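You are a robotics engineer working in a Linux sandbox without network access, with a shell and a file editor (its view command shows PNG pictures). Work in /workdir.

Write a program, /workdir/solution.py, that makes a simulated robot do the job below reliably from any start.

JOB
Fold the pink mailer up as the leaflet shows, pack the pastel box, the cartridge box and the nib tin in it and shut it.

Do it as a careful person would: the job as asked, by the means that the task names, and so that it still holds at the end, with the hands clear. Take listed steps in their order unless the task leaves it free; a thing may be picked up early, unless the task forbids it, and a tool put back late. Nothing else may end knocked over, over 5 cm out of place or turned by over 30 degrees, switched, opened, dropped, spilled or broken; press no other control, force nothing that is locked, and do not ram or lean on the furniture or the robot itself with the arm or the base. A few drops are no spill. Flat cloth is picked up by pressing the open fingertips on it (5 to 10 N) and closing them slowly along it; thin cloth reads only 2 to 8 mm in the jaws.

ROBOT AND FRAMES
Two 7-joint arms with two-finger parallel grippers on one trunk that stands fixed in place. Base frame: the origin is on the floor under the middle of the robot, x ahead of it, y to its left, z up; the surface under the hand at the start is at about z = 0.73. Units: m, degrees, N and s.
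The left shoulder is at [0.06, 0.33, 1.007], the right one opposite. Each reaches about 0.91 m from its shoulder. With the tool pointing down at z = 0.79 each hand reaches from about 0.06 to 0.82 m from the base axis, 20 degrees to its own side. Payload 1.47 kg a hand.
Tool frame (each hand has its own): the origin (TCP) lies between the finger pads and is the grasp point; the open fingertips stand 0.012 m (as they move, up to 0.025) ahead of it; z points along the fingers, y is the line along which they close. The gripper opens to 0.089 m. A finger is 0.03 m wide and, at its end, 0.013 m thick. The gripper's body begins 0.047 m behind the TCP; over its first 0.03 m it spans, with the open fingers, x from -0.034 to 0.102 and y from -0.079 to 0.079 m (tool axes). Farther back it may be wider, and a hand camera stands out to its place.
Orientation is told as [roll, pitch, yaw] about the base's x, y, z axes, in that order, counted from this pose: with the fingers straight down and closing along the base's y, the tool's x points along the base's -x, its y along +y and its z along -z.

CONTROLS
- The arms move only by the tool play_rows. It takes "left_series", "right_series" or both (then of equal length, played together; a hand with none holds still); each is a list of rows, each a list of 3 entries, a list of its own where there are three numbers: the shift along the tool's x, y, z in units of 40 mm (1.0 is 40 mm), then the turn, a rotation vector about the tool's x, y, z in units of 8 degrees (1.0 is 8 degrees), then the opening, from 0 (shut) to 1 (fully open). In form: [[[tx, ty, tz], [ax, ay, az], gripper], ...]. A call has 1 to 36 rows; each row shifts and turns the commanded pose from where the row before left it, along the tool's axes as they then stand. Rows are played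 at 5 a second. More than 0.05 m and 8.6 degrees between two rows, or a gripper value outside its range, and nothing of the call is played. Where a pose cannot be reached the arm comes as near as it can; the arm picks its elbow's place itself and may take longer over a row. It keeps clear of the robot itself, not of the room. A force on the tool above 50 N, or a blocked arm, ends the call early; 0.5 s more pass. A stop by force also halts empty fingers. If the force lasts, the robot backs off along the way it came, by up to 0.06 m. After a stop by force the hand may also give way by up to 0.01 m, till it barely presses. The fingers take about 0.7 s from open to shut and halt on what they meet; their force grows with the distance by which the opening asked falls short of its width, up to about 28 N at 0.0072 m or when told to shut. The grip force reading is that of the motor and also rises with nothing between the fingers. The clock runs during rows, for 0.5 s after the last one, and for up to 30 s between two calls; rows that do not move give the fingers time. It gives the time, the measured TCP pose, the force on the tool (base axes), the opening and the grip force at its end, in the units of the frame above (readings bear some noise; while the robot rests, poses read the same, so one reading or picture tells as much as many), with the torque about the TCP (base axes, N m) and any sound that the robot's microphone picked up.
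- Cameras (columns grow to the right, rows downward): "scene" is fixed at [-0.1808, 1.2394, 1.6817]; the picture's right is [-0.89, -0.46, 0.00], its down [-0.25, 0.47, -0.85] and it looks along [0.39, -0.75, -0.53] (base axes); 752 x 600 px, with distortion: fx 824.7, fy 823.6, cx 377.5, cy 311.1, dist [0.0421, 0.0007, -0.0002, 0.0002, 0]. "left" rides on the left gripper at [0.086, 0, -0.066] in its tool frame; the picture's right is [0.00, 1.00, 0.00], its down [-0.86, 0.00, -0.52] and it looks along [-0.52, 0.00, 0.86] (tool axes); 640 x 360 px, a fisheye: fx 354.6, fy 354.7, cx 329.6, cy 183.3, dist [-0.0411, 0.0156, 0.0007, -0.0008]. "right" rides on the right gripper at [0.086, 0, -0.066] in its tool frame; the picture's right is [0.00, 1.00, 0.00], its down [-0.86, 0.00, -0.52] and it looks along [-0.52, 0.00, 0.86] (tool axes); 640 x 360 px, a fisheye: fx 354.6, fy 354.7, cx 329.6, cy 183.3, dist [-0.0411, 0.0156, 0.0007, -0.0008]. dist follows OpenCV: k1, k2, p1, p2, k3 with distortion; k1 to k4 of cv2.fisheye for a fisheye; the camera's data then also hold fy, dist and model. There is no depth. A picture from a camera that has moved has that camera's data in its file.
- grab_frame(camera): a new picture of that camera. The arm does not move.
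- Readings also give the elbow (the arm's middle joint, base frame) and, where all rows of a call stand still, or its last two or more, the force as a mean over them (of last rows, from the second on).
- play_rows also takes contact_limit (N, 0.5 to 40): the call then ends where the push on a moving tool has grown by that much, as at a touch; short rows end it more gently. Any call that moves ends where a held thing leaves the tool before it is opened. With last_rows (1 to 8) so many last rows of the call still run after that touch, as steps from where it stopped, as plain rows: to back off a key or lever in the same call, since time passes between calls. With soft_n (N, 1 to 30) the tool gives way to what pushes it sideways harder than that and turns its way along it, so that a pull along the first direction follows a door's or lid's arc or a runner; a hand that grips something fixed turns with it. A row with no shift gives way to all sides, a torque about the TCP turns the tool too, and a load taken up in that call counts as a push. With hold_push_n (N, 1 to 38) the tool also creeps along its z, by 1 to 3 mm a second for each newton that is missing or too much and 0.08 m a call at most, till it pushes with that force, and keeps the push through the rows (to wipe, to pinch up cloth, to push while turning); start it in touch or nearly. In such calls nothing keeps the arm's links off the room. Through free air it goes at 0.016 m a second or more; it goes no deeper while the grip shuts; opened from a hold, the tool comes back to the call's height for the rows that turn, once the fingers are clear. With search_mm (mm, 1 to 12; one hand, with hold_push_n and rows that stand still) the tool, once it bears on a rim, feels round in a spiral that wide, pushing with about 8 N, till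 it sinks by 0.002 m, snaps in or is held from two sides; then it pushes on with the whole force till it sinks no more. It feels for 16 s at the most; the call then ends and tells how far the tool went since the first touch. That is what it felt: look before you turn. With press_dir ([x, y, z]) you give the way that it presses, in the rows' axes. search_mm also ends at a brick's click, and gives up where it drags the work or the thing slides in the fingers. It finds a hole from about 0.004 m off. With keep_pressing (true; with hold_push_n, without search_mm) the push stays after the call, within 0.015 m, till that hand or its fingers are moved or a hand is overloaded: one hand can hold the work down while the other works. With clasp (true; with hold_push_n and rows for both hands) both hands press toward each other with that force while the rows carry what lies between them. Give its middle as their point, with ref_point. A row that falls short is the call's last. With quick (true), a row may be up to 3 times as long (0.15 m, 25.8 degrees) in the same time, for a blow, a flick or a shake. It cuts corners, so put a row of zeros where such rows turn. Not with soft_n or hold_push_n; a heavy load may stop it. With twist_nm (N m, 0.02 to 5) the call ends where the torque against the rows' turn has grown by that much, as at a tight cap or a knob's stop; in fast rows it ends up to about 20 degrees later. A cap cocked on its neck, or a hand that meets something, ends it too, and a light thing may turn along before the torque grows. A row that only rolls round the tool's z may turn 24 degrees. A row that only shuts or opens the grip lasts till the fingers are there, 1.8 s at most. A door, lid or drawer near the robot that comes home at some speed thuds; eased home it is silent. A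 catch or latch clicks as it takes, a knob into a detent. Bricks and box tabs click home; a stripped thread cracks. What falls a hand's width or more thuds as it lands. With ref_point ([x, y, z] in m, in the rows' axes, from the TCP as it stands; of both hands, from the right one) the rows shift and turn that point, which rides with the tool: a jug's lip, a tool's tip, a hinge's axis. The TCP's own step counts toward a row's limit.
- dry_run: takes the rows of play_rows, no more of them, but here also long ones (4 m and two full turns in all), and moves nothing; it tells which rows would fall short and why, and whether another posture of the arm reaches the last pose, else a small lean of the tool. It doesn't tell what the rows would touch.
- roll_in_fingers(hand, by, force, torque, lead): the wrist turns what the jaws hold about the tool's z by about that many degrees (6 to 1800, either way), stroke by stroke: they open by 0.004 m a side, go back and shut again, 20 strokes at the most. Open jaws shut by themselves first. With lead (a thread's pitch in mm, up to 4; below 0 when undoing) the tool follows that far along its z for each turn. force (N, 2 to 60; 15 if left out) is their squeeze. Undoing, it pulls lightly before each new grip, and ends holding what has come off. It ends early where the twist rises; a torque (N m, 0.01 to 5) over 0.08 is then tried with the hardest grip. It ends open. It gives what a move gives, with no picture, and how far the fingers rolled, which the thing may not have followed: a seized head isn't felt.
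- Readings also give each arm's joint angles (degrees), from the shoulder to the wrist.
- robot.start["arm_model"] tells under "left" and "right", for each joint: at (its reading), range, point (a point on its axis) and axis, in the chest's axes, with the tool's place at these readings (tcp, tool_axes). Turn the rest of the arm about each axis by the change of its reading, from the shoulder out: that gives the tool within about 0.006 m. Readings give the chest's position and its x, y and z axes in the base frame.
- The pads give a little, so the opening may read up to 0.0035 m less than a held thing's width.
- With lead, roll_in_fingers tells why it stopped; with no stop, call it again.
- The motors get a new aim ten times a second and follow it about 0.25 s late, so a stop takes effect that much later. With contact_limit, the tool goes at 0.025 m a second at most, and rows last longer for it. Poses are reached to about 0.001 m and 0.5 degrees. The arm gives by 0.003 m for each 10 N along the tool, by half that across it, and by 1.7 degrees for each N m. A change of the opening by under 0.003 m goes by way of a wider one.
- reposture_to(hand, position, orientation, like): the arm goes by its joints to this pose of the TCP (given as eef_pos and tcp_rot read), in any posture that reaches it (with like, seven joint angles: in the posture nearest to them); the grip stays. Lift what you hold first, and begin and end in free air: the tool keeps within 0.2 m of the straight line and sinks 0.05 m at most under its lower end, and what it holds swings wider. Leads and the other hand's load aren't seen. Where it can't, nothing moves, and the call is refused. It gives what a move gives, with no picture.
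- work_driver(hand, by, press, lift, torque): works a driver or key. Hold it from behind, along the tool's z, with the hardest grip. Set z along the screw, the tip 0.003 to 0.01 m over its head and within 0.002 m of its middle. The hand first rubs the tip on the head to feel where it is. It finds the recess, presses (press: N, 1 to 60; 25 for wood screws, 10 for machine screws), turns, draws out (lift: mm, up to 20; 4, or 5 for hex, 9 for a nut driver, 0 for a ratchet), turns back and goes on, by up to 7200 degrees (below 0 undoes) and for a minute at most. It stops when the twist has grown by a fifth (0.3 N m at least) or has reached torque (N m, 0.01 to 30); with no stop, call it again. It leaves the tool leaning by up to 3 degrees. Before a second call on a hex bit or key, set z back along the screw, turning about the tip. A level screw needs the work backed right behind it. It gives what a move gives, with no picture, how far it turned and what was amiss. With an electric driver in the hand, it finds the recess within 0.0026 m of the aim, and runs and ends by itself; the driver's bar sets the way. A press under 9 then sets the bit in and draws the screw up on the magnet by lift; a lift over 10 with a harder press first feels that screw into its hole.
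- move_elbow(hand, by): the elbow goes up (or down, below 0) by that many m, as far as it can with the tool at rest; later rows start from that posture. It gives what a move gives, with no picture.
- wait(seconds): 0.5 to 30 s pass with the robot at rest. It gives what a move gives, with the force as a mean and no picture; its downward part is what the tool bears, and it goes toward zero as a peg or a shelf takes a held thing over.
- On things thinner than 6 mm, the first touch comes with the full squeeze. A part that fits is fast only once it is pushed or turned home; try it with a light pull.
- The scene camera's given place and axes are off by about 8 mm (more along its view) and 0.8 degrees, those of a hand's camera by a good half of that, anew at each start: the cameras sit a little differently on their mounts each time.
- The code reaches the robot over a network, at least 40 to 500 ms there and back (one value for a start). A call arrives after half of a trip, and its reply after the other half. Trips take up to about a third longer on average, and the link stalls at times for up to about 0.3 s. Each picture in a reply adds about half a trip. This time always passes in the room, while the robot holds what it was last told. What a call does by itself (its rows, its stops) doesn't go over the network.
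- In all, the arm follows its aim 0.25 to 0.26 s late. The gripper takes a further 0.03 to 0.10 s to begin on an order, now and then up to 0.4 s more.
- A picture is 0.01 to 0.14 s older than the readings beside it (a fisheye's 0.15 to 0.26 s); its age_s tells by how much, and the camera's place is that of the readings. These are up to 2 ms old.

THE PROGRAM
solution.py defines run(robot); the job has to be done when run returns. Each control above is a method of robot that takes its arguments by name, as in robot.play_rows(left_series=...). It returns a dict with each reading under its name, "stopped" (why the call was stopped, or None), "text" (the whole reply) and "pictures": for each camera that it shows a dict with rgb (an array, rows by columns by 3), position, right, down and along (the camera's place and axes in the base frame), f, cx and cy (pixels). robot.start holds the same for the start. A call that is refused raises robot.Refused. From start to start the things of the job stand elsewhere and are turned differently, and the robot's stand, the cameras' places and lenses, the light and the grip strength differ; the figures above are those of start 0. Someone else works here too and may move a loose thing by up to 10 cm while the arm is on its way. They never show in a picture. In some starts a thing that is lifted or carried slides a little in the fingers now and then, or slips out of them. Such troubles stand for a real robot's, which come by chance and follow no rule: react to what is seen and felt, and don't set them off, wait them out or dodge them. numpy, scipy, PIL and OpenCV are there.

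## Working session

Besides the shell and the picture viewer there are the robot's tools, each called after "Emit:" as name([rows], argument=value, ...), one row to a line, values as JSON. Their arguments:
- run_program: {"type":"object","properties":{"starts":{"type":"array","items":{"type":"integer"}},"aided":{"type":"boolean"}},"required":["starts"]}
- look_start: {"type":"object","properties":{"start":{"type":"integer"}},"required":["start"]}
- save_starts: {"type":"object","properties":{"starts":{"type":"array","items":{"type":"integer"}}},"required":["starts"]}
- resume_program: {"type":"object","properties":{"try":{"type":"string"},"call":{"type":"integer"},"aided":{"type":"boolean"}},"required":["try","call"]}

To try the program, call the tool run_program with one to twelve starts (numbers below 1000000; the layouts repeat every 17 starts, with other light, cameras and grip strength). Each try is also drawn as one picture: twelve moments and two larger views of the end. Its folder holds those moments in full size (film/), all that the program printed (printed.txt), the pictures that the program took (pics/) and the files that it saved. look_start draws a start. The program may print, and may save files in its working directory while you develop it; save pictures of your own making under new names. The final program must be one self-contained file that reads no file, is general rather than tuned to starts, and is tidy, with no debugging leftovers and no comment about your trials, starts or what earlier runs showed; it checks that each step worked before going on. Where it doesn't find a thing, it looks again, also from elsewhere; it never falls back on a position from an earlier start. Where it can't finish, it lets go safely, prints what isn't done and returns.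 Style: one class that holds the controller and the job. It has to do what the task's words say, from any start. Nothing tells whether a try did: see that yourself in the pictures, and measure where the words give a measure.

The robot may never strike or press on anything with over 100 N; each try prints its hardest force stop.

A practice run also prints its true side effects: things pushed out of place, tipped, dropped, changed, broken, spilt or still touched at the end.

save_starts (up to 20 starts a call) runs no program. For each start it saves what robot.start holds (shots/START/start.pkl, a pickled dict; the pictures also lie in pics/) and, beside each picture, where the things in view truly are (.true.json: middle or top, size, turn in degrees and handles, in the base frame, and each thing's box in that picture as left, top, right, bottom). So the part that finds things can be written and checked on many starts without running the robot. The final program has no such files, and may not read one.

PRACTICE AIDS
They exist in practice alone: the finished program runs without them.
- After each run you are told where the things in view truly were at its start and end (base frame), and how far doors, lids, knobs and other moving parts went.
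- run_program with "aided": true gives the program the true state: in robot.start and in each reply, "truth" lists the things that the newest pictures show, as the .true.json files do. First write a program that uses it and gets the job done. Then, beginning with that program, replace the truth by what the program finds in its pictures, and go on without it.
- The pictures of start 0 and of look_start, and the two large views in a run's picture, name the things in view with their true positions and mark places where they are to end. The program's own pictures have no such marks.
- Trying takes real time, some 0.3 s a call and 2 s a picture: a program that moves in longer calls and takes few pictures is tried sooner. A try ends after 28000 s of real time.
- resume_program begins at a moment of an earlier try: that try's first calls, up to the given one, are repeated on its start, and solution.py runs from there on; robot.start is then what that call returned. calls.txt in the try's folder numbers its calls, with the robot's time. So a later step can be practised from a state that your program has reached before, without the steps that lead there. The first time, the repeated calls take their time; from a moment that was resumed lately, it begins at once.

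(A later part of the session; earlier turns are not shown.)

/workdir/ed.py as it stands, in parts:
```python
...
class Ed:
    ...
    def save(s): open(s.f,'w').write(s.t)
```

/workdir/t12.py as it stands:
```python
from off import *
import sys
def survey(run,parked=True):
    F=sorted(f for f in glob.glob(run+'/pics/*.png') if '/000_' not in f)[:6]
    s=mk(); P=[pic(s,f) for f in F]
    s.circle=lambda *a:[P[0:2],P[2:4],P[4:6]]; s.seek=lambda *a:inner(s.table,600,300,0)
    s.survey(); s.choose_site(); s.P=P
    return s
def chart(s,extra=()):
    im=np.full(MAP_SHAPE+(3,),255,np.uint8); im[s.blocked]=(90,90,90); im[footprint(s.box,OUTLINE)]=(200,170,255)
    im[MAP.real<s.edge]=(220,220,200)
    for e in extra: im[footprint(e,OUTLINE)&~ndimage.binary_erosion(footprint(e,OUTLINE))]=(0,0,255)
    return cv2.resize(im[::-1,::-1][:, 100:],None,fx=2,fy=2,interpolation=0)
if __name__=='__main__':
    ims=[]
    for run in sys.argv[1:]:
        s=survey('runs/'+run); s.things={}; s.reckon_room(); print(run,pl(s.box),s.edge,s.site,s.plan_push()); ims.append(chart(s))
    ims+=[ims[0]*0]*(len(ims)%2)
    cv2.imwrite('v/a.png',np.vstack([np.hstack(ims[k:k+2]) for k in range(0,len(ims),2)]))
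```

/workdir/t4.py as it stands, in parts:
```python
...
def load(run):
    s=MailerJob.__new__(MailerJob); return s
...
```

Emit:
run_program(starts=[16,3,5], aided=true)

```text
start 16: the program ran to its end; ended at 170 s after 77 calls; force stops 0; side effects: none; picture: runs/151_start16/film.png
truly, at the start (base frame, m): pink mailer middle [0.555, -0.184, 0.733], turned 45.0 degrees; pastel box middle [0.329, 0.118, 0.739], turned 135.0 degrees; pink mailer inside top [0.552, -0.181, 0.734], turned 45.0 degrees; cartridge box middle [0.324, -0.17, 0.738], turned 38.0 degrees; nib tin middle [0.509, 0.168, 0.738], turned 154.0 degrees; pink mailer left wall top middle [0.452, -0.288, 0.733], turned to -0.1 degrees (shut 90.0, open 0.0); pink mailer left inner wall middle [0.43, -0.31, 0.733], turned to 0.2 degrees (shut 90.0, open 0.0); pink mailer left outer wall middle [0.473, -0.266, 0.733], turned to -0.1 degrees (shut 90.0, open 0.0); pink mailer left front ear middle [0.534, -0.312, 0.735], turned to -0.1 degrees (shut 90.0, open 0.0); teal art marker cap middle [0.42, 0.239, 0.74], turned 82.0 degrees; pink mailer left back ear middle [0.427, -0.207, 0.732], turned to 0.4 degrees (shut 90.0, open 0.0); yellow art marker cap middle [0.328, 0.236, 0.74], turned 102.0 degrees; orange art marker cap middle [0.436, 0.291, 0.74], turned 89.0 degrees; pink mailer front wall middle [0.609, -0.237, 0.735], turned to -0.1 degrees (shut 90.0, open 0.0); pink mailer left lid wing middle [0.379, -0.146, 0.732], turned to 0.6 degrees (shut 90.0, open 0.0); album spacer middle [0.414, -0.495, 0.747], turned -90.0 degrees
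truly, at the end (base frame, m): pink mailer middle [0.552, -0.282, 0.733], turned 45.0 degrees; pastel box middle [0.329, 0.118, 0.739], turned 135.0 degrees; pink mailer inside top [0.549, -0.279, 0.734], turned 45.0 degrees; cartridge box middle [0.3, -0.173, 0.738], turned 44.0 degrees; nib tin middle [0.509, 0.168, 0.738], turned 154.0 degrees; pink mailer right outer wall middle [0.634, -0.2, 0.732], turned to -0.0 degrees (shut 90.0, open 0.0); pink mailer back wall middle [0.498, -0.228, 0.732], turned to 1.0 degrees (shut 90.0, open 0.0); mailer leaflet middle [0.801, -0.222, 0.863], turned -95.0 degrees; pink mailer right back ear middle [0.574, -0.154, 0.732], turned to 0.6 degrees (shut 90.0, open 0.0); pink mailer front wall middle [0.605, -0.336, 0.734], turned to -0.3 degrees (shut 90.0, open 0.0); pink mailer right wall top middle [0.656, -0.179, 0.732], turned to 0.4 degrees (shut 90.0, open 0.0); pink mailer right front ear middle [0.68, -0.261, 0.733], turned to -1.9 degrees (shut 90.0, open 0.0); pink mailer right inner wall middle [0.677, -0.158, 0.733], turned to 0.7 degrees (shut 90.0, open 0.0); pink mailer lid middle [0.445, -0.175, 0.732], turned to 0.2 degrees (shut 90.0, open 0.0); pink mailer right lid wing middle [0.513, -0.107, 0.732], turned to 0.6 degrees (shut 90.0, open 0.0); pink mailer left outer wall middle [0.469, -0.364, 0.733], turned to -0.1 degrees (shut 90.0, open 0.0)
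truly, parts that move: pink mailer left wall top turns from 90 (shut) to 0 (open) degrees: -0.1 at the start, -0.1 to -0 on the way, 0 at the end; pink mailer left inner wall turns from 90 (shut) to 0 (open) degrees: 0.2 at the start, 0.1 to 0.2 on the way, 0.1 at the end; pink mailer left outer wall turns from 90 (shut) to 0 (open) degrees: -0.1 at the start, -0.4 to -0 on the way, -0.1 at the end; pink mailer left front ear turns from 90 (shut) to 0 (open) degrees: -0.1 at the start, -0.1 to 0 on the way, 0 at the end; pink mailer left back ear turns from 90 (shut) to 0 (open) degrees: 0.4 at the start, 0.4 to 0.6 on the way, 0.6 at the end; pink mailer front wall turns from 90 (shut) to 0 (open) degrees: -0.1 at the start, -0.4 to -0 on the way, -0.3 at the end; pink mailer left lid wing turns from 90 (shut) to 0 (open) degrees: 0.6 at the start, 0.4 to 0.7 on the way, 0.6 at the end; pink mailer back wall turns from 90 (shut) to 0 (open) degrees: 0.8 at the start, 0.3 to 1.3 on the way, 1 at the end

start 3: the program ran to its end; ended at 144 s after 88 calls; force stops 0; side effects: none; picture: runs/151_start3/film.png
truly, at the start (base frame, m): pink mailer middle [0.592, -0.103, 0.732], turned 139.0 degrees; pastel box middle [0.47, 0.104, 0.739], turned -73.0 degrees; pink mailer inside top [0.59, -0.106, 0.734], turned 139.0 degrees; cartridge box middle [0.673, -0.003, 0.738], turned 89.0 degrees; nib tin middle [0.614, 0.153, 0.738], turned 45.0 degrees; pink mailer lid middle [0.493, -0.218, 0.732], turned to 0.0 degrees (shut 90.0, open 0.0); pink mailer right lid wing middle [0.42, -0.154, 0.732], turned to 0.2 degrees (shut 90.0, open 0.0); pink mailer tuck flap middle [0.446, -0.272, 0.732], turned to 0.1 degrees (shut 90.0, open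 0.0); pink mailer back wall middle [0.542, -0.161, 0.732], turned to 0.8 degrees (shut 90.0, open 0.0); pink mailer right back ear middle [0.463, -0.091, 0.732], turned to 0.1 degrees (shut 90.0, open 0.0); pink mailer left lid wing middle [0.566, -0.281, 0.732], turned to 0.3 degrees (shut 90.0, open 0.0); pink mailer left back ear middle [0.623, -0.23, 0.732], turned to 0.2 degrees (shut 90.0, open 0.0); yellow art marker cap middle [0.428, 0.186, 0.74], turned 102.0 degrees; blue art marker cap middle [0.407, 0.236, 0.74], turned 102.0 degrees; pink mailer right outer wall middle [0.505, -0.027, 0.733], turned to -0.1 degrees (shut 90.0, open 0.0); teal art marker cap middle [0.52, 0.189, 0.74], turned 82.0 degrees
truly, at the end (base frame, m): pink mailer middle [0.642, -0.032, 0.733], turned 132.0 degrees; pastel box middle [0.447, 0.142, 0.739], turned -61.0 degrees; pink mailer inside top [0.639, -0.034, 0.734], turned 132.0 degrees; cartridge box middle [0.735, 0.05, 0.738], turned 132.0 degrees; nib tin middle [0.614, 0.153, 0.738], turned 45.0 degrees; pink mailer right wall top middle [0.544, 0.078, 0.732], turned to 0.0 degrees (shut 90.0, open 0.0); pink mailer right inner wall middle [0.524, 0.1, 0.732], turned to 0.0 degrees (shut 90.0, open 0.0); pink mailer right front ear middle [0.627, 0.098, 0.734], turned to -0.0 degrees (shut 90.0, open 0.0); pink mailer right outer wall middle [0.565, 0.055, 0.733], turned to -0.1 degrees (shut 90.0, open 0.0); pink mailer left lid wing middle [0.594, -0.205, 0.732], turned to 0.7 degrees (shut 90.0, open 0.0); teal art marker cap middle [0.52, 0.189, 0.74], turned 82.0 degrees; pink mailer tuck flap middle [0.476, -0.18, 0.732], turned to 0.2 degrees (shut 90.0, open 0.0); pink mailer lid middle [0.529, -0.133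, 0.731], turned to 0.1 degrees (shut 90.0, open 0.0); orange art marker cap middle [0.536, 0.241, 0.74], turned 89.0 degrees; pink mailer left back ear middle [0.657, -0.161, 0.732], turned to 0.6 degrees (shut 90.0, open 0.0); pink mailer right back ear middle [0.515, -0.003, 0.732], turned to 0.5 degrees (shut 90.0, open 0.0)
truly, parts that move: pink mailer lid turns from 90 (shut) to 0 (open) degrees: 0 at the start, -0.1 to 0.5 on the way, 0.1 at the end; pink mailer right lid wing turns from 90 (shut) to 0 (open) degrees: 0.2 at the start, 0.2 to 0.5 on the way, 0.5 at the end; pink mailer tuck flap turns from 90 (shut) to 0 (open) degrees: 0.1 at the start, -0.8 to 0.5 on the way, 0.2 at the end; pink mailer back wall turns from 90 (shut) to 0 (open) degrees: 0.8 at the start, 0.4 to 1.4 on the way, 1 at the end; pink mailer right back ear turns from 90 (shut) to 0 (open) degrees: 0.1 at the start, 0.1 to 0.5 on the way, 0.5 at the end; pink mailer left lid wing turns from 90 (shut) to 0 (open) degrees: 0.3 at the start, 0.3 to 0.7 on the way, 0.7 at the end; pink mailer left back ear turns from 90 (shut) to 0 (open) degrees: 0.2 at the start, 0.2 to 0.6 on the way, 0.6 at the end; pink mailer right outer wall turns from 90 (shut) to 0 (open) degrees: -0.1 at the start, -0.2 to -0 on the way, -0.1 at the end

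start 5: the program ran to its end; ended at 138 s after 78 calls; force stops 0; side effects: none; picture: runs/151_start5/film.png
truly, at the start (base frame, m): pink mailer middle [0.637, -0.206, 0.733], turned -112.0 degrees; pastel box middle [0.519, 0.044, 0.739], turned 146.0 degrees; pink mailer inside top [0.641, -0.208, 0.734], turned -112.0 degrees; cartridge box middle [0.692, 0.157, 0.738], turned 72.0 degrees; nib tin middle [0.61, 0.038, 0.738], turned 89.0 degrees; yellow art marker cap middle [0.528, 0.236, 0.74], turned 102.0 degrees; blue art marker cap middle [0.507, 0.286, 0.74], turned 102.0 degrees; pink mailer right front ear middle [0.527, -0.276, 0.732], turned to 1.0 degrees (shut 90.0, open 0.0); red art marker cap middle [0.517, 0.347, 0.74], turned 87.0 degrees; teal art marker cap middle [0.62, 0.239, 0.74], turned 82.0 degrees; pink mailer front wall middle [0.566, -0.178, 0.733], turned to 0.1 degrees (shut 90.0, open 0.0); pink art marker cap middle [0.506, 0.392, 0.74], turned 103.0 degrees; orange art marker cap middle [0.636, 0.291, 0.74], turned 89.0 degrees; pink mailer right outer wall middle [0.593, -0.314, 0.732], turned to 0.9 degrees (shut 90.0, open 0.0); pink mailer right wall top middle [0.581, -0.342, 0.732], turned to 0.1 degrees (shut 90.0, open 0.0); pink mailer right inner wall middle [0.57, -0.37, 0.732], turned to 0.1 degrees (shut 90.0, open 0.0)
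truly, at the end (base frame, m): pink mailer middle [0.651, -0.248, 0.733], turned -104.0 degrees; pastel box middle [0.519, 0.044, 0.739], turned 146.0 degrees; pink mailer inside top [0.655, -0.249, 0.734], turned -104.0 degrees; cartridge box middle [0.692, 0.157, 0.738], turned 72.0 degrees; nib tin middle [0.61, 0.038, 0.738], turned 89.0 degrees; pink mailer front wall middle [0.578, -0.229, 0.733], turned to 0.0 degrees (shut 90.0, open 0.0); pink mailer right front ear middle [0.552, -0.332, 0.732], turned to 1.0 degrees (shut 90.0, open 0.0); yellow art marker cap middle [0.528, 0.236, 0.74], turned 102.0 degrees; pink mailer left front ear middle [0.605, -0.127, 0.734], turned to -0.2 degrees (shut 90.0, open 0.0); teal art marker cap middle [0.62, 0.239, 0.74], turned 82.0 degrees; pink mailer right outer wall middle [0.622, -0.361, 0.732], turned to 0.9 degrees (shut 90.0, open 0.0); pink mailer left outer wall middle [0.68, -0.136, 0.734], turned to -0.5 degrees (shut 90.0, open 0.0); pink mailer back wall middle [0.726, -0.268, 0.733], turned to -0.1 degrees (shut 90.0, open 0.0); pink mailer right wall top middle [0.615, -0.391, 0.732], turned to 0.2 degrees (shut 90.0, open 0.0); blue art marker cap middle [0.507, 0.286, 0.74], turned 102.0 degrees; pink mailer left wall top middle [0.688, -0.106, 0.735], turned to -0.2 degrees (shut 90.0, open 0.0)
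truly, parts that move: pink mailer right front ear turns from 90 (shut) to 0 (open) degrees: 1 at the start, 0.9 to 1.3 on the way, 1 at the end; pink mailer front wall turns from 90 (shut) to 0 (open) degrees: 0.1 at the start, -0 to 0.1 on the way, 0 at the end; pink mailer right outer wall turns from 90 (shut) to 0 (open) degrees: 0.9 at the start, 0.5 to 1.4 on the way, 0.9 at the end; pink mailer right wall top turns from 90 (shut) to 0 (open) degrees: 0.1 at the start, -0.4 to 1.1 on the way, 0.2 at the end; pink mailer right inner wall turns from 90 (shut) to 0 (open) degrees: 0.1 at the start, -0.1 to 0.5 on the way, 0.5 at the end; pink mailer left front ear turns from 90 (shut) to 0 (open) degrees: -0.1 at the start, -0.2 to -0.1 on the way, -0.2 at the end; pink mailer right back ear turns from 90 (shut) to 0 (open) degrees: 1.1 at the start, 0.9 to 1.3 on the way, 1.2 at the end; pink mailer back wall turns from 90 (shut) to 0 (open) degrees: -0.1 at the start, -0.3 to -0 on the way, -0.1 at the end
```

```bash
cd /workdir; cat > tl.sh <<'E'
for d in runs/$1_start*; do echo == $d; grep "^TRUE\|^!" $d/log.txt | cut -c1-200 | sed 's/\[0.73[0-9]*, 0.73[0-9]*\] //; s/TRUE //; s/  */ /g; s/None overlap None//'; done
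E
bash tl.sh 151
```

```text
== runs/151_start16
overlap 21.18385407781261 [714. -97.1 0. ]
r t=61 [ 567. -231.2 48.9] (733-107j)  L [ 399.9 430.3 1010.9] [0.3 0.1 0.1] R [463.2 -40.7 738.3] [13.4 -3.8 31.1]
r t=67 [ 544.8 -228.8 49.2] (710-104j)  L [ 399.9 430.4 1010.8] [0.2 0.1 0. ] R [439.1 -38.3 738.3] [12.9 -0.5 30.6]
l t=79 [ 533.8 -229.1 48.9] (699-105j) ([0.78, -0.178], -88.0) overlap 21.1 L [673.9 -10. 762.8] [ 0. 0.2 -0.2] R [427. -36.7 738.4] [ 9.8 -1.9 36.4]
l t=82 [ 533.7 -229.3 48.7] (700-106j) ([0.78, -0.178], -88.0) overlap 21.1 L [681.4 -10.4 762.8] [-0.4 0.5 0.4] R [426.8 -36.6 738.4] [ 9.2 -1.9 37. ]
l t=84 [ 534.3 -229.2 48.9] (700-105j) ([0.778, -0.179], -90.0) overlap 20.7 L [689.1 -11.7 764.3] [-3.1 0.4 3.5] R [426.4 -36.6 738.3] [ 9.3 -0.9 36.1]
l t=87 [ 534. -230. 48.7] (700-106j) ([0.778, -0.18], -91.0) overlap 19.6 L [691.9 -12.4 763.4] [-10.5 1.6 2.9] R [426.1 -36.5 738.3] [ 8.7 -2.5 36.9]
l t=89 [ 532.7 -231.3 48.2] (700-109j) ([0.777, -0.185], -93.0) overlap 17.9 L [697.5 -14.2 764. ] [-14.5 2.9 5.8] R [426.1 -36.4 738.3] [ 7. -2.6 40.7]
l t=92 [ 532. -232.9 47.7] (700-112j) ([0.777, -0.19], -96.0) overlap 14.3 L [704.7 -16. 764.1] [-13.6 1.2 6.5] R [426.6 -36.1 738.3] [ 7.8 -1.7 38.5]
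l t=94 [ 531.9 -234.6 47. ] (702-116j) ([0.779, -0.194], -98.0) overlap 11.4 L [713.1 -17.4 765. ] [-8.1 -1.2 3. ] R [427.2 -35.7 738.5] [ 8.8 -0.8 38. ]
l t=97 [ 533.2 -235.8 46.4] (704-119j) ([0.781, -0.197], -100.0) overlap 9.6 L [721.4 -17.9 765.5] [-10.2 -1.3 3.5] R [429.3 -35.5 738.5] [15.8 2.1 29. ]
l t=100 [ 534.4 -237.6 45.8] (706-122j) ([0.783, -0.2], -102.0) overlap 7.9 L [729.9 -18.2 766.1] [-22.1 -1.9 8. ] R [430.5 -35.7 738.5] [17.4 0.9 31.6]
! 49 left free_blank:870 stopped in row 3 (left hand): the force on the tool changed by as much as was asked; the commanded pose now lies on the row's line, as far along as the tool got
l t=102 [ 535.7 -238.3 45.1] (709-125j) ([0.785, -0.203], -102.0) overlap 8.5 L [732.6 -17.9 762.4] [-0.1 0.6 -0.3] R [429.5 -34.9 739.4] [-5.6 -3.4 12.3]
r t=106 [ 536.7 -239.6 45. ] (710-127j) ([0.786, -0.204], -102.0) overlap 9.0 L [732.6 -17.6 763.2] [ 0.9 -0.1 -0.3] R [428.3 -35.5 738.4] [ 6.4 -0.6 44.4]
l t=109 [ 536.8 -240.3 45.1] (710-127j) ([0.786, -0.204], -101.0) overlap 10.0 L [692.4 -17.8 802.3] [ 0.5 0.3 -0.5] R [428.1 -35.5 738.4] [ 9.1 0. 40.6]
! 56 right let_go:1014<free_blank:877 stopped in row 10 (right hand): the held thing left the tool; the commanded pose is now the measured one
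after t=120 [ 538.8 -247.1 44.8] (713-135j)  L [ 401.6 432.3 1010.6] [ 0. -0.4 -0.6] R [393.2 -59.7 828.1] [ 0.1 -0.6 0.1]
overlap 20.986836056962385 [ 704. -163.9 -3. ]
end t=157 [ 551.6 -281.9 44.8] (725-170j) ([0.801, -0.222], -95.0) overlap 19.2 L [ 568.1 109.6 1028.7] [-0.1 0. 0.2] R [ 570.7 -238.7 1029. ] [ 0.1 -0.1 0.1]
== runs/151_start3
overlap 27.596423463720043 [ 750. -196.1 -4. ]
l t=60 [606.8 -69.3 130. ] (770-198j)  L [ 478.8 -246. 738.5] [10.9 -1.3 24.1] R [ 399.7 -430.1 1009.9] [-0.1 0.2 -0.1]
l t=65 [588.1 -69. 129.4] (750-200j)  L [ 457. -245.1 738.2] [11.1 -0.5 25.6] R [ 399.7 -430. 1010. ] [-0.2 0. 0.2]
r t=74 [577. -68.1 129.6] (739-198j) ([0.815, -0.216], -92.0) overlap 22.7 L [ 445.7 -244.8 738.5] [ 9.6 0.6 27.4] R [ 702. -280. 762.9] [ 0. -0.1 -0.4]
r t=76 [577. -68.1 129.6] (739-198j) ([0.815, -0.216], -92.0) overlap 22.7 L [ 445.6 -244.8 738.5] [ 8.2 1.1 28.4] R [ 710.5 -279.9 763.5] [ 0.1 -0.9 -0.4]
r t=78 [577. -68.1 129.6] (739-198j) ([0.816, -0.217], -92.0) overlap 21.7 L [ 445.5 -244.8 738.5] [ 7.5 2.2 28.9] R [ 718.4 -280.6 763.4] [-0.1 -0.7 -0.1]
r t=80 [576.9 -68.1 129.6] (739-198j) ([0.816, -0.216], -92.0) overlap 21.5 L [ 445.5 -244.8 738.5] [ 9.1 -0.6 26.2] R [ 723.9 -280.7 763.5] [-6.9 -0.1 4.1]
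r t=81 [577.3 -68.1 129.6] (740-198j) ([0.817, -0.216], -91.0) overlap 21.3 L [ 445.7 -244.8 738.5] [ 9.9 -1.2 25.3] R [ 726.3 -281.1 763.9] [-16.9 -1.3 6.2]
r t=83 [579. -67.2 129.9] (742-196j) ([0.821, -0.213], -90.0) overlap 19.9 L [ 447.2 -244.6 738.5] [11.2 0. 27.7] R [ 731.9 -279.7 764.3] [-24.3 -0.6 9.3]
r t=84 [582.8 -66.9 130.1] (746-195j) ([0.827, -0.211], -89.0) overlap 18.4 L [ 448. -244.8 738.5] [12.6 -0.4 26.3] R [ 739.8 -279. 764.7] [-25.3 0.2 9.1]
r t=86 [586.4 -66.5 130.3] (750-195j) ([0.833, -0.208], -88.0) overlap 16.6 L [ 448.2 -244.6 738.5] [12.6 -1.7 27.4] R [ 747.7 -278.2 764.8] [-23.5 0.7 9.3]
r t=88 [591.2 -66.5 130.3] (755-195j) ([0.84, -0.208], -87.0) overlap 14.8 L [ 448.5 -244.5 738.5] [12.4 -1.9 26.3] R [ 755.8 -279.3 765. ] [-26.6 2. 10.9]
r t=89 [596.3 -66.7 130.2] (760-195j) ([0.847, -0.207], -86.0) overlap 13.0 L [ 448.7 -244.1 738.7] [13.4 -0.8 24.9] R [ 764. -280.1 765.3] [-18.1 1. 5.7]
r t=91 [600.9 -66.1 130.6] (765-193j) ([0.854, -0.205], -84.0) overlap 12.0 L [ 448.6 -244.1 738.7] [13.9 -1.8 24.8] R [ 773. -280.3 765.5] [-22.4 0.8 8.3]
r t=93 [605.1 -66. 130.9] (770-192j) ([0.861, -0.204], -83.0) overlap 10.4 L [ 448.6 -244.3 738.7] [13.1 -1.3 26.8] R [ 781.6 -280.2 766.1] [-19.5 1.2 9.8]
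r t=94 [609.9 -65.6 131. ] (775-192j) ([0.867, -0.203], -82.0) overlap 9.7 L [ 448.7 -244.4 738.7] [14. -0.7 27. ] R [ 790.1 -280.9 766.9] [-24. 1.8 12.9]
r t=96 [614.7 -64.8 131.4] (781-189j) ([0.875, -0.201], -81.0) overlap 7.9 L [ 447. -244.8 738.7] [10.8 -0.9 25.2] R [ 799.8 -282. 768.5] [-4.9 1.7 1.9]
! 63 right free_blank:870 stopped in row 5 (right hand): the force on the tool changed by as much as was asked; the commanded pose now lies on the row's line, as far along as the tool got
r t=98 [618.8 -63.3 131.9] (786-187j) ([0.881, -0.199], -80.0) overlap 7.7 L [ 448. -244.8 738.9] [-1.1 2.6 5.2] R [ 806.5 -282.7 767.1] [-0.6 0.3 0.8]
l t=101 [618.3 -62.9 132.2] (786-185j) ([0.88, -0.2], -81.0) overlap 8.6 L [ 444.3 -245.2 738.4] [ 8.9 0. 31.4] R [ 805.5 -282.1 768.8] [-3.2 0.4 2.1]
r t=103 [618.2 -62.6 132.1] (786-185j) ([0.879, -0.201], -81.0) overlap 9.5 L [ 443.3 -245.2 738.5] [ 9.3 -0.6 25.2] R [ 765. -279.4 806.2] [-0.1 -0.4 -0.2]
after t=111 [619.4 -60. 132.1] (787-183j)  L [ 413.7 -213.7 826.6] [-0.1 -0.4 -0.2] R [ 399.6 -429.7 1009.3] [-0.2 -0.5 -1. ]
overlap 24.40537418433655 [ 782. -158. 0.]
end t=135 [641.9 -31.8 131.9] (809-155j)  L [ 569.9 109. 1028.6] [0.1 0.1 0.1] R [ 569.7 -239.4 1030.1] [ 0.1 0.1 -0.1]
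== runs/151_start5
overlap 30.632599075293456 [ 866. -242.3 0. ]
l t=57 [ 635. -175. -119.1] (879-234j)  L [ 590.6 -310.7 740.8] [ 9.4 -0.3 20.4] R [ 399.7 -429.8 1010.6] [ 0.4 0.4 -0.2]
l t=62 [ 616.4 -175.5 -119.8] (860-238j)  L [ 569.8 -310.2 740.7] [10.2 1.1 21.6] R [ 399.8 -429.7 1010.6] [-0.1 -0. 0.3]
r t=71 [ 604.7 -175.3 -119.9] (848-238j)  L [ 556.8 -310.6 740.6] [ 8.1 1.4 22.8] R [ 825.8 -328.8 760.6] [ 0.2 -0.5 -0.4]
r t=73 [ 604.7 -175.3 -119.9] (848-238j)  L [ 556.7 -310.7 740.6] [ 6.7 2.8 23.6] R [ 832. -328.1 762. ] [-7. -0.1 2.5]
r t=75 [ 605.5 -175.2 -119.8] (849-237j)  L [ 557.4 -310.9 740.7] [ 8.5 1. 22.6] R [ 836.4 -327.3 762.1] [-16.4 -1.9 2.5]
r t=77 [ 607.7 -175.3 -119.9] (851-238j)  L [ 558.6 -310.7 740.7] [ 9.3 0.7 22.7] R [ 843.6 -327.1 762.4] [-18. -1. 5.9]
r t=78 [ 610.4 -175.3 -119.8] (854-238j)  L [ 559.1 -310.5 740.7] [10.8 -0.2 21.8] R [ 851.7 -326.8 762.4] [-19.3 -0.4 5.3]
r t=80 [ 613.5 -175.3 -120.1] (856-239j)  L [ 559.3 -310.4 740.8] [10.9 -0.5 20.4] R [ 859.4 -327.4 762.7] [-20.5 -0.3 6.7]
r t=82 [ 617.1 -175.5 -120.1] (860-239j)  L [ 559.3 -310.3 740.8] [11.4 -0.7 19.4] R [ 867.2 -327.3 762.9] [-21.9 1.2 9.5]
r t=84 [ 620.5 -175.7 -120.3] (863-240j)  L [ 559.3 -310.4 740.8] [11.3 -1. 20.2] R [ 874.6 -327.9 762.8] [-24.6 0.6 9.8]
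r t=86 [ 625.7 -176.1 -120.5] (868-241j)  L [ 557.4 -310.9 740.7] [ 9.6 -0.8 21.6] R [ 884.8 -327.7 763.3] [-14.5 -0.6 5. ]
r t=88 [ 628.9 -176.4 -120.4] (872-241j)  L [ 557.9 -310.9 740.8] [11.3 -1.2 19.2] R [ 891.8 -327.9 763.6] [-19.3 1.1 7.8]
r t=90 [ 631.9 -178. -121.6] (873-248j)  L [ 557. -311.2 740.7] [ 7.8 -0.3 21.1] R [ 904.8 -330.2 763.5] [-2.3 -0.7 2. ]
r t=92 [ 631. -177.8 -121.3] (873-246j)  L [ 556.3 -311.6 740.8] [ 8.5 -0.4 21.3] R [ 864.2 -328.3 800.3] [0.1 0.1 0.6]
! 58 left let_go:1014<free_blank:877 stopped in row 10 (left hand): the held thing left the tool; the commanded pose is now the measured one
after t=102 [ 629.7 -190.4 -117.7] (875-244j)  L [ 519.9 -268.8 822.4] [ 0.6 -0.3 0.1] R [ 398.3 -429. 1008.2] [-0.3 -0.3 -0.2]
overlap 37.98976368944969 [ 865.8 -267.5 9. ]
end t=130 [ 651.2 -248.4 -104.4] (905-259j)  L [ 570. 112. 1028.6] [ 0. -0. 0.] R [ 569.6 -239.7 1029.2] [ 0.1 -0.1 0.1]
```

```bash
cd /workdir && bash tl.sh 146; cat t21.py; grep " r t=" runs/146_start16/log.txt | tail -50 | cut -c1-150
```

```text
== runs/146_start16
 t=8 [ 560. -198. 47.] (730-79j)  L [ 398.3 429.1 1010.5] [0. 0.1 0.4] R [ 398.9 -429.5 1011.1] [-0.3 -0.1 0.1]
above t=13 [ 562. -203.1 47.2] (731-84j)  L [ 398.5 429.2 1010.3] [ 0.5 -0.2 -0.8] R [ 401.2 -265. 768.5] [-0.4 0.5 0.3]
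in t=19 [ 567.8 -206.5 47.3] (737-87j)  L [ 398.3 429.2 1010.4] [0.2 0.7 0.2] R [ 422.6 -269.7 731.4] [-8.3 0.2 12.8]
0 t=22 [ 574.6 -206.2 47.6] (743-86j)  L [ 398.2 429.3 1010.4] [-0.1 -0.1 0.4] R [ 429.4 -270.2 731.4] [-8.4 0.1 13.7]
3 t=29 [ 589.1 -204.6 47. ] (759-86j)  L [ 398.3 429.3 1010.4] [-0.2 -0.2 -0.1] R [ 446.9 -270.2 731.3] [-7.9 0.4 12.6]
6 t=36 [ 606.3 -203.1 47.4] (775-83j)  L [ 398.2 429.3 1010.5] [-0. -0.1 0.1] R [ 464.8 -270.1 731.2] [-11. -0.8 16.1]
9 t=42 [ 611.2 -195.8 49.6] (775-70j) [0.73, 0.741]  L [ 398.1 429.3 1010.5] [-0.1 0.4 0. ] R [ 475.9 -271.3 731.3] [-16.2 -0.2 15. ]
12 t=48 [ 612.8 -188.2 52.3] (771-54j)  L [ 398.3 429.3 1010.4] [-0.2 -0.2 0.1] R [ 493.5 -270.8 732.9] [-4.9 0.7 10.3]
15 t=55 [ 613.3 -187.2 53.1] (769-51j)  L [ 398.3 429.3 1010.4] [-0. -0. 0.] R [ 510.3 -270.1 733.6] [-6.4 1.1 11.7]
18 t=62 [ 613.4 -185.9 53.5] (768-49j)  L [ 398.4 429.3 1010.4] [-0.1 0.2 -0. ] R [ 529.5 -270.6 734.1] [-5. -0.5 14.2]
21 t=68 [ 612.6 -181. 53.4] (768-44j)  L [ 398.3 429.3 1010.4] [-0.1 -0.1 0. ] R [ 547.7 -272.3 733.5] [-4.3 -1.4 13.2]
24 t=75 [ 615.4 -177.8 55.2] (766-36j)  L [ 398.2 429.3 1010.5] [-0.2 -0. -0.3] R [ 562.6 -272. 732.8] [-7.7 -0.5 14. ]
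27 t=82 [ 617.2 -175.3 57.2] (763-29j)  L [ 398.2 429.3 1010.4] [ 0.3 0. -0.1] R [ 581.6 -272. 733.7] [-7.2 0.9 13.5]
30 t=88 [ 619.2 -173.3 58.9] (761-22j)  L [ 398.1 429.3 1010.5] [ 0.2 0.1 -0.2] R [ 599.9 -272.1 734. ] [-9. -0.5 15.7]
33 t=95 [ 620.5 -172.8 59.9] (761-130j)  L [ 398.2 429.3 1010.4] [ 0.1 -0.2 0.2] R [ 617.8 -271.8 734. ] [-7. 0.1 13.4]
36 t=102 [ 624.5 -173.5 65.1] (760-119j)  L [ 398.2 429.3 1010.5] [-0.1 0.1 0.2] R [ 635.9 -272.2 734. ] [-6.6 0.3 14. ]
39 t=109 [ 628.3 -174.6 68.9] (760-111j)  L [ 398.2 429.3 1010.4] [-0.1 0. 0.3] R [ 653.6 -271.9 733.9] [-6.1 0.8 13.8]
42 t=116 [ 634. -177.6 73.7] (760-103j)  L [ 398.2 429.3 1010.4] [-0.1 -0.1 -0.1] R [ 672.8 -272.2 733.7] [-5.7 -0.1 12.4]
end t=128 [ 626. -180. 76.] (749-101j)  L [ 398.6 429.1 1010.3] [-0.1 0.1 0.1] R [ 399.5 -428.9 1010.2] [-0.2 -0.4 -0. ]
from t12 import *
import json
for run in sys.argv[1:]:
    try:
        s=survey(run); foot,h=s.leaflet_foot()
        lay=int(run.split('start')[1])%17; L=None
        for f in glob.glob('shots/%d/pics/*.true.json'%lay)+glob.glob(run+'/pics/*.true.json')[:12]:
            for t in json.load(open(f))['things']:
                if t['name']=='mailer leaflet': L=L or (t['centre'],t['yaw'],t['size'])
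        print(run,lay,pl(s.box),pl(foot),h.round(),s.blank_in(foot,OUTLINE@(1,1j)).real.max().round(1),L)
    except Exception as e: print(run,repr(e)[:80])
  4 r t=13 fly:402 tip=[-157.3   70.4   38.5] err=[-0.3  1.3  0. ] F=[0.1 0.6 0.3] gap=0.1 q=[30, -5, -17, 158, -31, 23, -7] el=1303 oF=[ 0.2 -0.5 -0.
  6 r t=17  tip=[-157.6   69.9    1.3] err=[-0.4  0.6  2.8] F=[-0.4 -0.3  4.3] gap=0.1 q=[28, 4, -18, 158, -37, 14, -2] el=1296 oF=[0.1 0.2 0.8]
  7 r t=19  tip=[-143.5   57.1    1.4] err=[-1.5  2.8  4.9] F=[-5.5  6.2 12.8] gap=0.1 q=[27, 6, -17, 155, -32, 14, -7] el=1292 oF=[0.6 0.3 0.2]
  9 r t=22  tip=[-139.3   51.7    1.4] err=[-1.3  1.9  5.2] F=[-5.7  6.2 13.7] gap=0.1 q=[26, 7, -16, 153, -30, 15, -8] el=1290 oF=[-0.2  0.   0.4]
  12 r t=25  tip=[-135.3   47.3    1.4] err=[-1.5  1.9  5.3] F=[-6.   5.8 13.3] gap=0.1 q=[26, 8, -16, 152, -29, 15, -9] el=1293 oF=[-0.   0.1  0.1]
  13 r t=27  tip=[-131.8   43.4    1.3] err=[-2.   2.4  5.3] F=[-6.1  5.9 13.4] gap=0.1 q=[25, 9, -15, 152, -28, 15, -10] el=1288 oF=[ 0.3 -0.   0.1]
  14 r t=29  tip=[-127.4   38.8    1.3] err=[-1.6  2.3  5.5] F=[-5.   6.1 12.6] gap=0.1 q=[25, 10, -15, 150, -27, 15, -11] el=1287 oF=[-0.3  0.1 -0.1]
  17 r t=32  tip=[-123.3   34.3    1.3] err=[-1.6  2.2  5.8] F=[-5.4  5.7 12.8] gap=0.1 q=[24, 10, -14, 149, -26, 15, -12] el=1286 oF=[ 0.6 -0.4 -0.2]
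  18 r t=34  tip=[-119.8   30.4    1.1] err=[-2.1  2.7  5.9] F=[-7.  7. 16.] gap=0.1 q=[24, 11, -14, 148, -26, 16, -12] el=1285 oF=[0.1 0.3 0.2]
  19 r t=36  tip=[-115.1   25.8    1.2] err=[-1.5  2.6  5.5] F=[-8.1  7.6 16.1] gap=0.1 q=[23, 12, -13, 147, -25, 16, -13] el=1281 oF=[-0.1 -0.   0.1]
  22 r t=39  tip=[-112.    22.3    1.5] err=[-2.1  3.3  5.3] F=[-6.8  6.5 13.9] gap=0.1 q=[23, 12, -13, 146, -24, 16, -14] el=1282 oF=[0.1 0.3 0. ]
  23 r t=40  tip=[-110.5   19.9    1.3] err=[-4.5  5.3  5.2] F=[-13.3  11.5  18.2] gap=0.1 q=[22, 13, -12, 145, -23, 17, -15] el=1283 oF=[-0.1 -0.1 -0
  24 r t=42  tip=[-108.5   16.8    1.3] err=[-4.4  5.1  4.2] F=[-11.2  11.8  15. ] gap=0.1 q=[22, 13, -12, 145, -23, 17, -16] el=1282 oF=[0.2 0.3 0. ]
  27 r t=45  tip=[-106.    13.7    1.4] err=[-4.6  5.   4. ] F=[-12.8  12.1  16. ] gap=0.1 q=[22, 14, -12, 144, -22, 17, -16] el=1281 oF=[-0. -0. -0.]
  28 r t=47  tip=[-104.    11.9    1.3] err=[-4.7  5.8  3.4] F=[-13.1  12.7  16.6] gap=0.1 q=[21, 14, -11, 143, -22, 18, -17] el=1279 oF=[0.3 0.1 0.1]
  29 r t=48  tip=[-96.2   4.3   2.9] err=[0.8 1.1 4.3] F=[-2.8  4.1 10.3] gap=0.1 q=[21, 15, -12, 142, -22, 17, -16] el=1277 oF=[-0.3  0.   0.1]
  32 r t=52  tip=[-92.7   0.1   3.4] err=[0.2 1.1 5.7] F=[-4.8  4.4 13.8] gap=0.1 q=[21, 16, -11, 141, -21, 18, -17] el=1274 oF=[0.1 0.  0.1]
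  33 r t=53  tip=[-89.6  -3.7   3.7] err=[-0.6  1.7  6.1] F=[-5.2  5.9 15.2] gap=0.1 q=[20, 16, -11, 140, -20, 18, -18] el=1271 oF=[-0.   0.2  0.3]
  34 r t=55  tip=[-84.2  -7.6   3.6] err=[0.5 2.2 5.7] F=[-3.5  5.5 11.7] gap=0.1 q=[20, 17, -10, 138, -20, 18, -18] el=1272 oF=[-0.  0.  0.]
  37 r t=58  tip=[-80.7 -12.4   2.9] err=[-0.2  1.8  5.6] F=[-4.   3.7 11.1] gap=0.1 q=[22, 18, -13, 137, -18, 19, -20] el=1269 oF=[ 0.1 -0.2  0.4]
  38 r t=60  tip=[-77.2 -16.4   3.5] err=[-0.7  2.1  6.9] F=[-4.5  6.3 17.2] gap=0.1 q=[22, 18, -12, 136, -17, 19, -21] el=1268 oF=[-0.3 -0.  -0.1]
  39 r t=62  tip=[-71.6 -22.    4.1] err=[0.5 0.8 6.7] F=[-3.7  3.3 14.2] gap=0.1 q=[21, 19, -12, 135, -16, 19, -22] el=1265 oF=[ 0.1  0.2 -0. ]
  42 r t=65  tip=[-68.2 -26.8   4.4] err=[-0.   0.6  7. ] F=[-3.3  3.6 14.3] gap=0.1 q=[21, 20, -12, 134, -16, 20, -22] el=1264 oF=[-0.   0.1  0.1]
  43 r t=67  tip=[-64.3 -31.9   3.8] err=[-0.3 -0.2  6.3] F=[-3.7  3.2 14. ] gap=0.1 q=[20, 21, -11, 132, -16, 20, -23] el=1262 oF=[-0.1  0.2  0. ]
  44 r t=68  tip=[-60.4 -36.6   3.5] err=[-0.3 -0.3  6. ] F=[-3.9  2.2 13.2] gap=0.1 q=[20, 22, -11, 131, -15, 21, -23] el=1260 oF=[-0.1 -0.   0. ]
  47 r t=72  tip=[-57.4 -38.8   3. ] err=[-1.   2.   5.7] F=[-5.4  4.6 13.6] gap=0.1 q=[20, 22, -11, 130, -15, 21, -24] el=1258 oF=[-0.1  0.1  0.4]
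  48 r t=73  tip=[-54.1 -42.8   3.1] err=[-1.6  2.5  5.9] F=[-5.5  6.8 15.1] gap=0.1 q=[19, 23, -10, 129, -14, 22, -24] el=1254 oF=[-0.  0.  0.]
  49 r t=75  tip=[-50.1 -47.3   2.8] err=[-1.8  2.3  5.3] F=[-5.6  5.3 14. ] gap=0.1 q=[19, 24, -10, 128, -14, 22, -24] el=1255 oF=[-0.2  0.1 -0.3]
  52 r t=78  tip=[-45.7 -52.    3.1] err=[-1.4  2.1  5.6] F=[-5.5  5.8 14.1] gap=0.1 q=[18, 25, -10, 126, -14, 23, -25] el=1251 oF=[-0.1  0.  -0.1]
  53 r t=80  tip=[-40.7 -56.7   3.7] err=[-0.6  1.8  6.2] F=[-5.9  5.3 14.5] gap=0.1 q=[18, 25, -9, 125, -13, 23, -26] el=1251 oF=[ 0.1  0.2 -0.1]
  54 r t=82  tip=[-37.2 -61.2   3.7] err=[-1.   1.8  6.1] F=[-4.2  5.9 13.5] gap=0.1 q=[17, 26, -9, 124, -13, 24, -26] el=1247 oF=[ 0.2 -0.2 -0.1]
  57 r t=85  tip=[-33.3 -65.8   3.9] err=[-1.3  1.5  6.4] F=[-4.7  4.3 13.7] gap=0.1 q=[17, 27, -9, 122, -13, 24, -26] el=1244 oF=[ 0.1 -0.3  0.1]
  58 r t=87  tip=[-28.7 -70.7   4. ] err=[-0.7  1.1  6.6] F=[-5.5  5.4 14.6] gap=0.1 q=[17, 28, -8, 121, -12, 25, -27] el=1243 oF=[ 0.5 -0.2  0.1]
  59 r t=88  tip=[-24.9 -74.7   4. ] err=[-0.9  1.5  6.4] F=[-6.5  6.3 15.7] gap=0.1 q=[16, 29, -8, 119, -12, 26, -27] el=1240 oF=[ 0.2 -0.1 -0.2]
  62 r t=92  tip=[-21.4 -78.5   3.9] err=[-1.4  2.1  5.9] F=[-5.3  5.9 13.5] gap=0.1 q=[16, 29, -8, 118, -12, 26, -28] el=1236 oF=[-0.2  0.3  0.2]
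  63 r t=93  tip=[-17.4 -82.2   3.9] err=[-1.5  2.9  6. ] F=[-6.2  6.1 14.8] gap=0.1 q=[16, 30, -8, 117, -12, 27, -28] el=1234 oF=[-0.1 -0.4 -0.2]
  64 r t=95  tip=[-12.4 -87.6   4. ] err=[-0.5  2.   5.9] F=[-4.7  5.2 13.4] gap=0.1 q=[16, 31, -8, 115, -12, 27, -28] el=1233 oF=[-0.1 -0.2  0.2]
  67 r t=98  tip=[ -8.8 -91.8   4.1] err=[-1.   2.2  6.1] F=[-3.4  4.5 11.6] gap=0.1 q=[15, 32, -8, 114, -11, 28, -28] el=1231 oF=[ 0.3 -0.1  0.1]
  68 r t=100  tip=[ -4.4 -96.8   4.1] err=[-0.8  1.5  6.8] F=[-4.7  4.3 14.2] gap=0.1 q=[15, 33, -7, 112, -11, 28, -29] el=1225 oF=[ 0.  -0.   0.1]
  69 r t=102  tip=[  -0.5 -101.2    4. ] err=[-0.8  1.6  6.6] F=[-4.3  5.  14. ] gap=0.1 q=[15, 34, -7, 110, -11, 29, -29] el=1220 oF=[0.  0.1 0.2]
  72 r t=105  tip=[   3.1 -105.     3.9] err=[-1.3  2.1  6.5] F=[-5.3  4.9 14.2] gap=0.1 q=[14, 34, -7, 109, -11, 30, -29] el=1219 oF=[ 0.3 -0.3 -0.4]
  73 r t=107  tip=[   7.6 -109.8    4. ] err=[-0.9  1.8  6.5] F=[-3.8  4.6 13.3] gap=0.1 q=[14, 35, -7, 108, -10, 30, -30] el=1215 oF=[-0.   0.4 -0.1]
  74 r t=109  tip=[  11.8 -113.9    3.9] err=[-0.8  2.   6.6] F=[-3.5  5.  13.8] gap=0.1 q=[14, 36, -7, 106, -10, 31, -30] el=1214 oF=[-0.   0.   0.3]
  77 r t=112  tip=[  15.8 -119.     3.8] err=[-1.   1.3  6.6] F=[-4.2  4.6 13. ] gap=0.1 q=[14, 37, -6, 104, -10, 32, -30] el=1209 oF=[0.2 0.1 0.1]
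  78 r t=114  tip=[  19.6 -123.4    3.9] err=[-1.3  1.3  6.9] F=[-4.6  4.9 14.4] gap=0.1 q=[14, 38, -6, 103, -10, 33, -30] el=1205 oF=[0.  0.  0.2]
  79 r t=116  tip=[  24.6 -128.2    3.7] err=[-0.3  0.8  6.6] F=[-4.   4.1 12.4] gap=0.1 q=[13, 39, -6, 101, -10, 33, -30] el=1205 oF=[-0.2  0.  -0.1]
  82 r t=119  tip=[  29.4 -132.7    3.7] err=[0.3 0.9 7. ] F=[-2.4  2.7 12.1] gap=0.1 q=[13, 40, -6, 99, -10, 34, -31] el=1195 oF=[-0.1 -0.1 -0. ]
  83 r t=121  tip=[  33.4 -136.8    3.5] err=[0.2 1.1 7.3] F=[-3.9  4.1 13.4] gap=0.1 q=[13, 41, -6, 98, -10, 35, -31] el=1192 oF=[-0.3 -0.   0.1]
  85 r t=124  tip=[  12.  -114.1   36.4] err=[-0.7  1.8  0.2] F=[ 0.1 -0.5 -0.5] gap=0.1 q=[14, 32, -6, 106, -10, 35, -30] el=1226 oF=[ 0.7 -0.7  0.1]
  86 r t=128 fly:402<make_way:413 tip=[-276.   -34.2  280.2] err=[0.5 1.1 0. ] F=[-0.4 -0.1 -0. ] gap=89.1 q=[-5, -25, -9, 131, -4, 73, 78] el=1295 oF
```

```bash
cd /workdir && ls runs/146_start16 runs/146_start16/pics | head -70; python3 - <<'E'
import json,glob
for f in sorted(glob.glob('/workdir/runs/146_start16/pics/*.true.json')):
    T=json.load(open(f)); T=T['things'] if isinstance(T,dict) else T
    for t in T:
        if t['name']=='mailer leaflet': print(f[-25:],{k:v for k,v in t.items() if k not in('name','box')})
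for f in sorted(glob.glob('/workdir/shots/16/pics/*.true.json')):
    T=json.load(open(f)); T=T['things'] if isinstance(T,dict) else T
    for t in T:
        if 'leaflet' in t['name']: print(f[-25:],t)
E
```

```text
runs/146_start16:
calls.txt
film
film.png
log.txt
pics
printed.txt
solution.py

runs/146_start16/pics:
000_left.json
000_left.png
000_right.json
000_right.png
000_scene.json
000_scene.png
004_scene.json
004_scene.png
006_scene.json
006_scene.png
010_scene.json
010_scene.png
012_scene.json
012_scene.png
013_right.json
013_right.png
018_scene.json
018_scene.png
019_right.json
019_right.png
024_scene.json
024_scene.png
025_right.json
025_right.png
030_scene.json
030_scene.png
031_right.json
031_right.png
036_scene.json
036_scene.png
037_right.json
037_right.png
042_scene.json
042_scene.png
043_right.json
043_right.png
048_scene.json
048_scene.png
049_right.json
049_right.png
054_scene.json
054_scene.png
055_right.json
055_right.png
060_scene.json
060_scene.png
061_right.json
061_right.png
066_scene.json
066_scene.png
067_right.json
067_right.png
072_scene.json
072_scene.png
073_right.json
073_right.png
078_scene.json
078_scene.png
079_right.json
079_right.png
```

View /workdir/runs/146_start16/film.png

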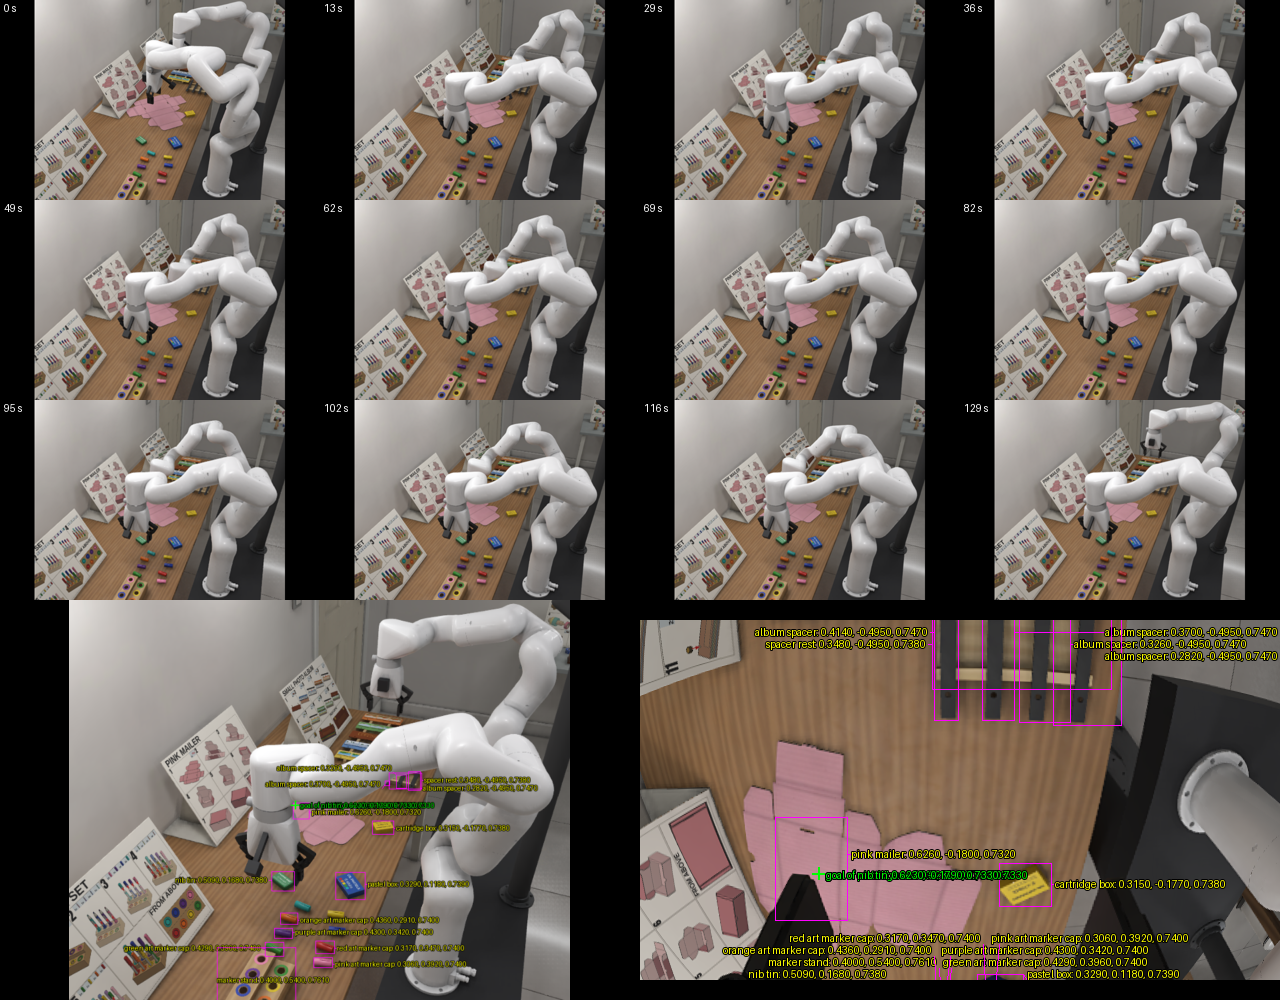

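```bash
cd /workdir && python3 - <<'E'
from PIL import Image
import glob
fs=['runs/146_start16/pics/000_scene.png','runs/146_start16/pics/030_scene.png','runs/146_start16/pics/054_scene.png',sorted(glob.glob('runs/146_start16/pics/*_scene.png'))[-1]]
out=Image.new('RGB',(1600,1100))
for k,f in enumerate(fs):
    out.paste(Image.open(f).crop((130,160,450,380)).resize((800,550),Image.LANCZOS),(800*(k%2),550*(k//2)))
out.save('v/a.png')
E
```

```text
(no output)
```

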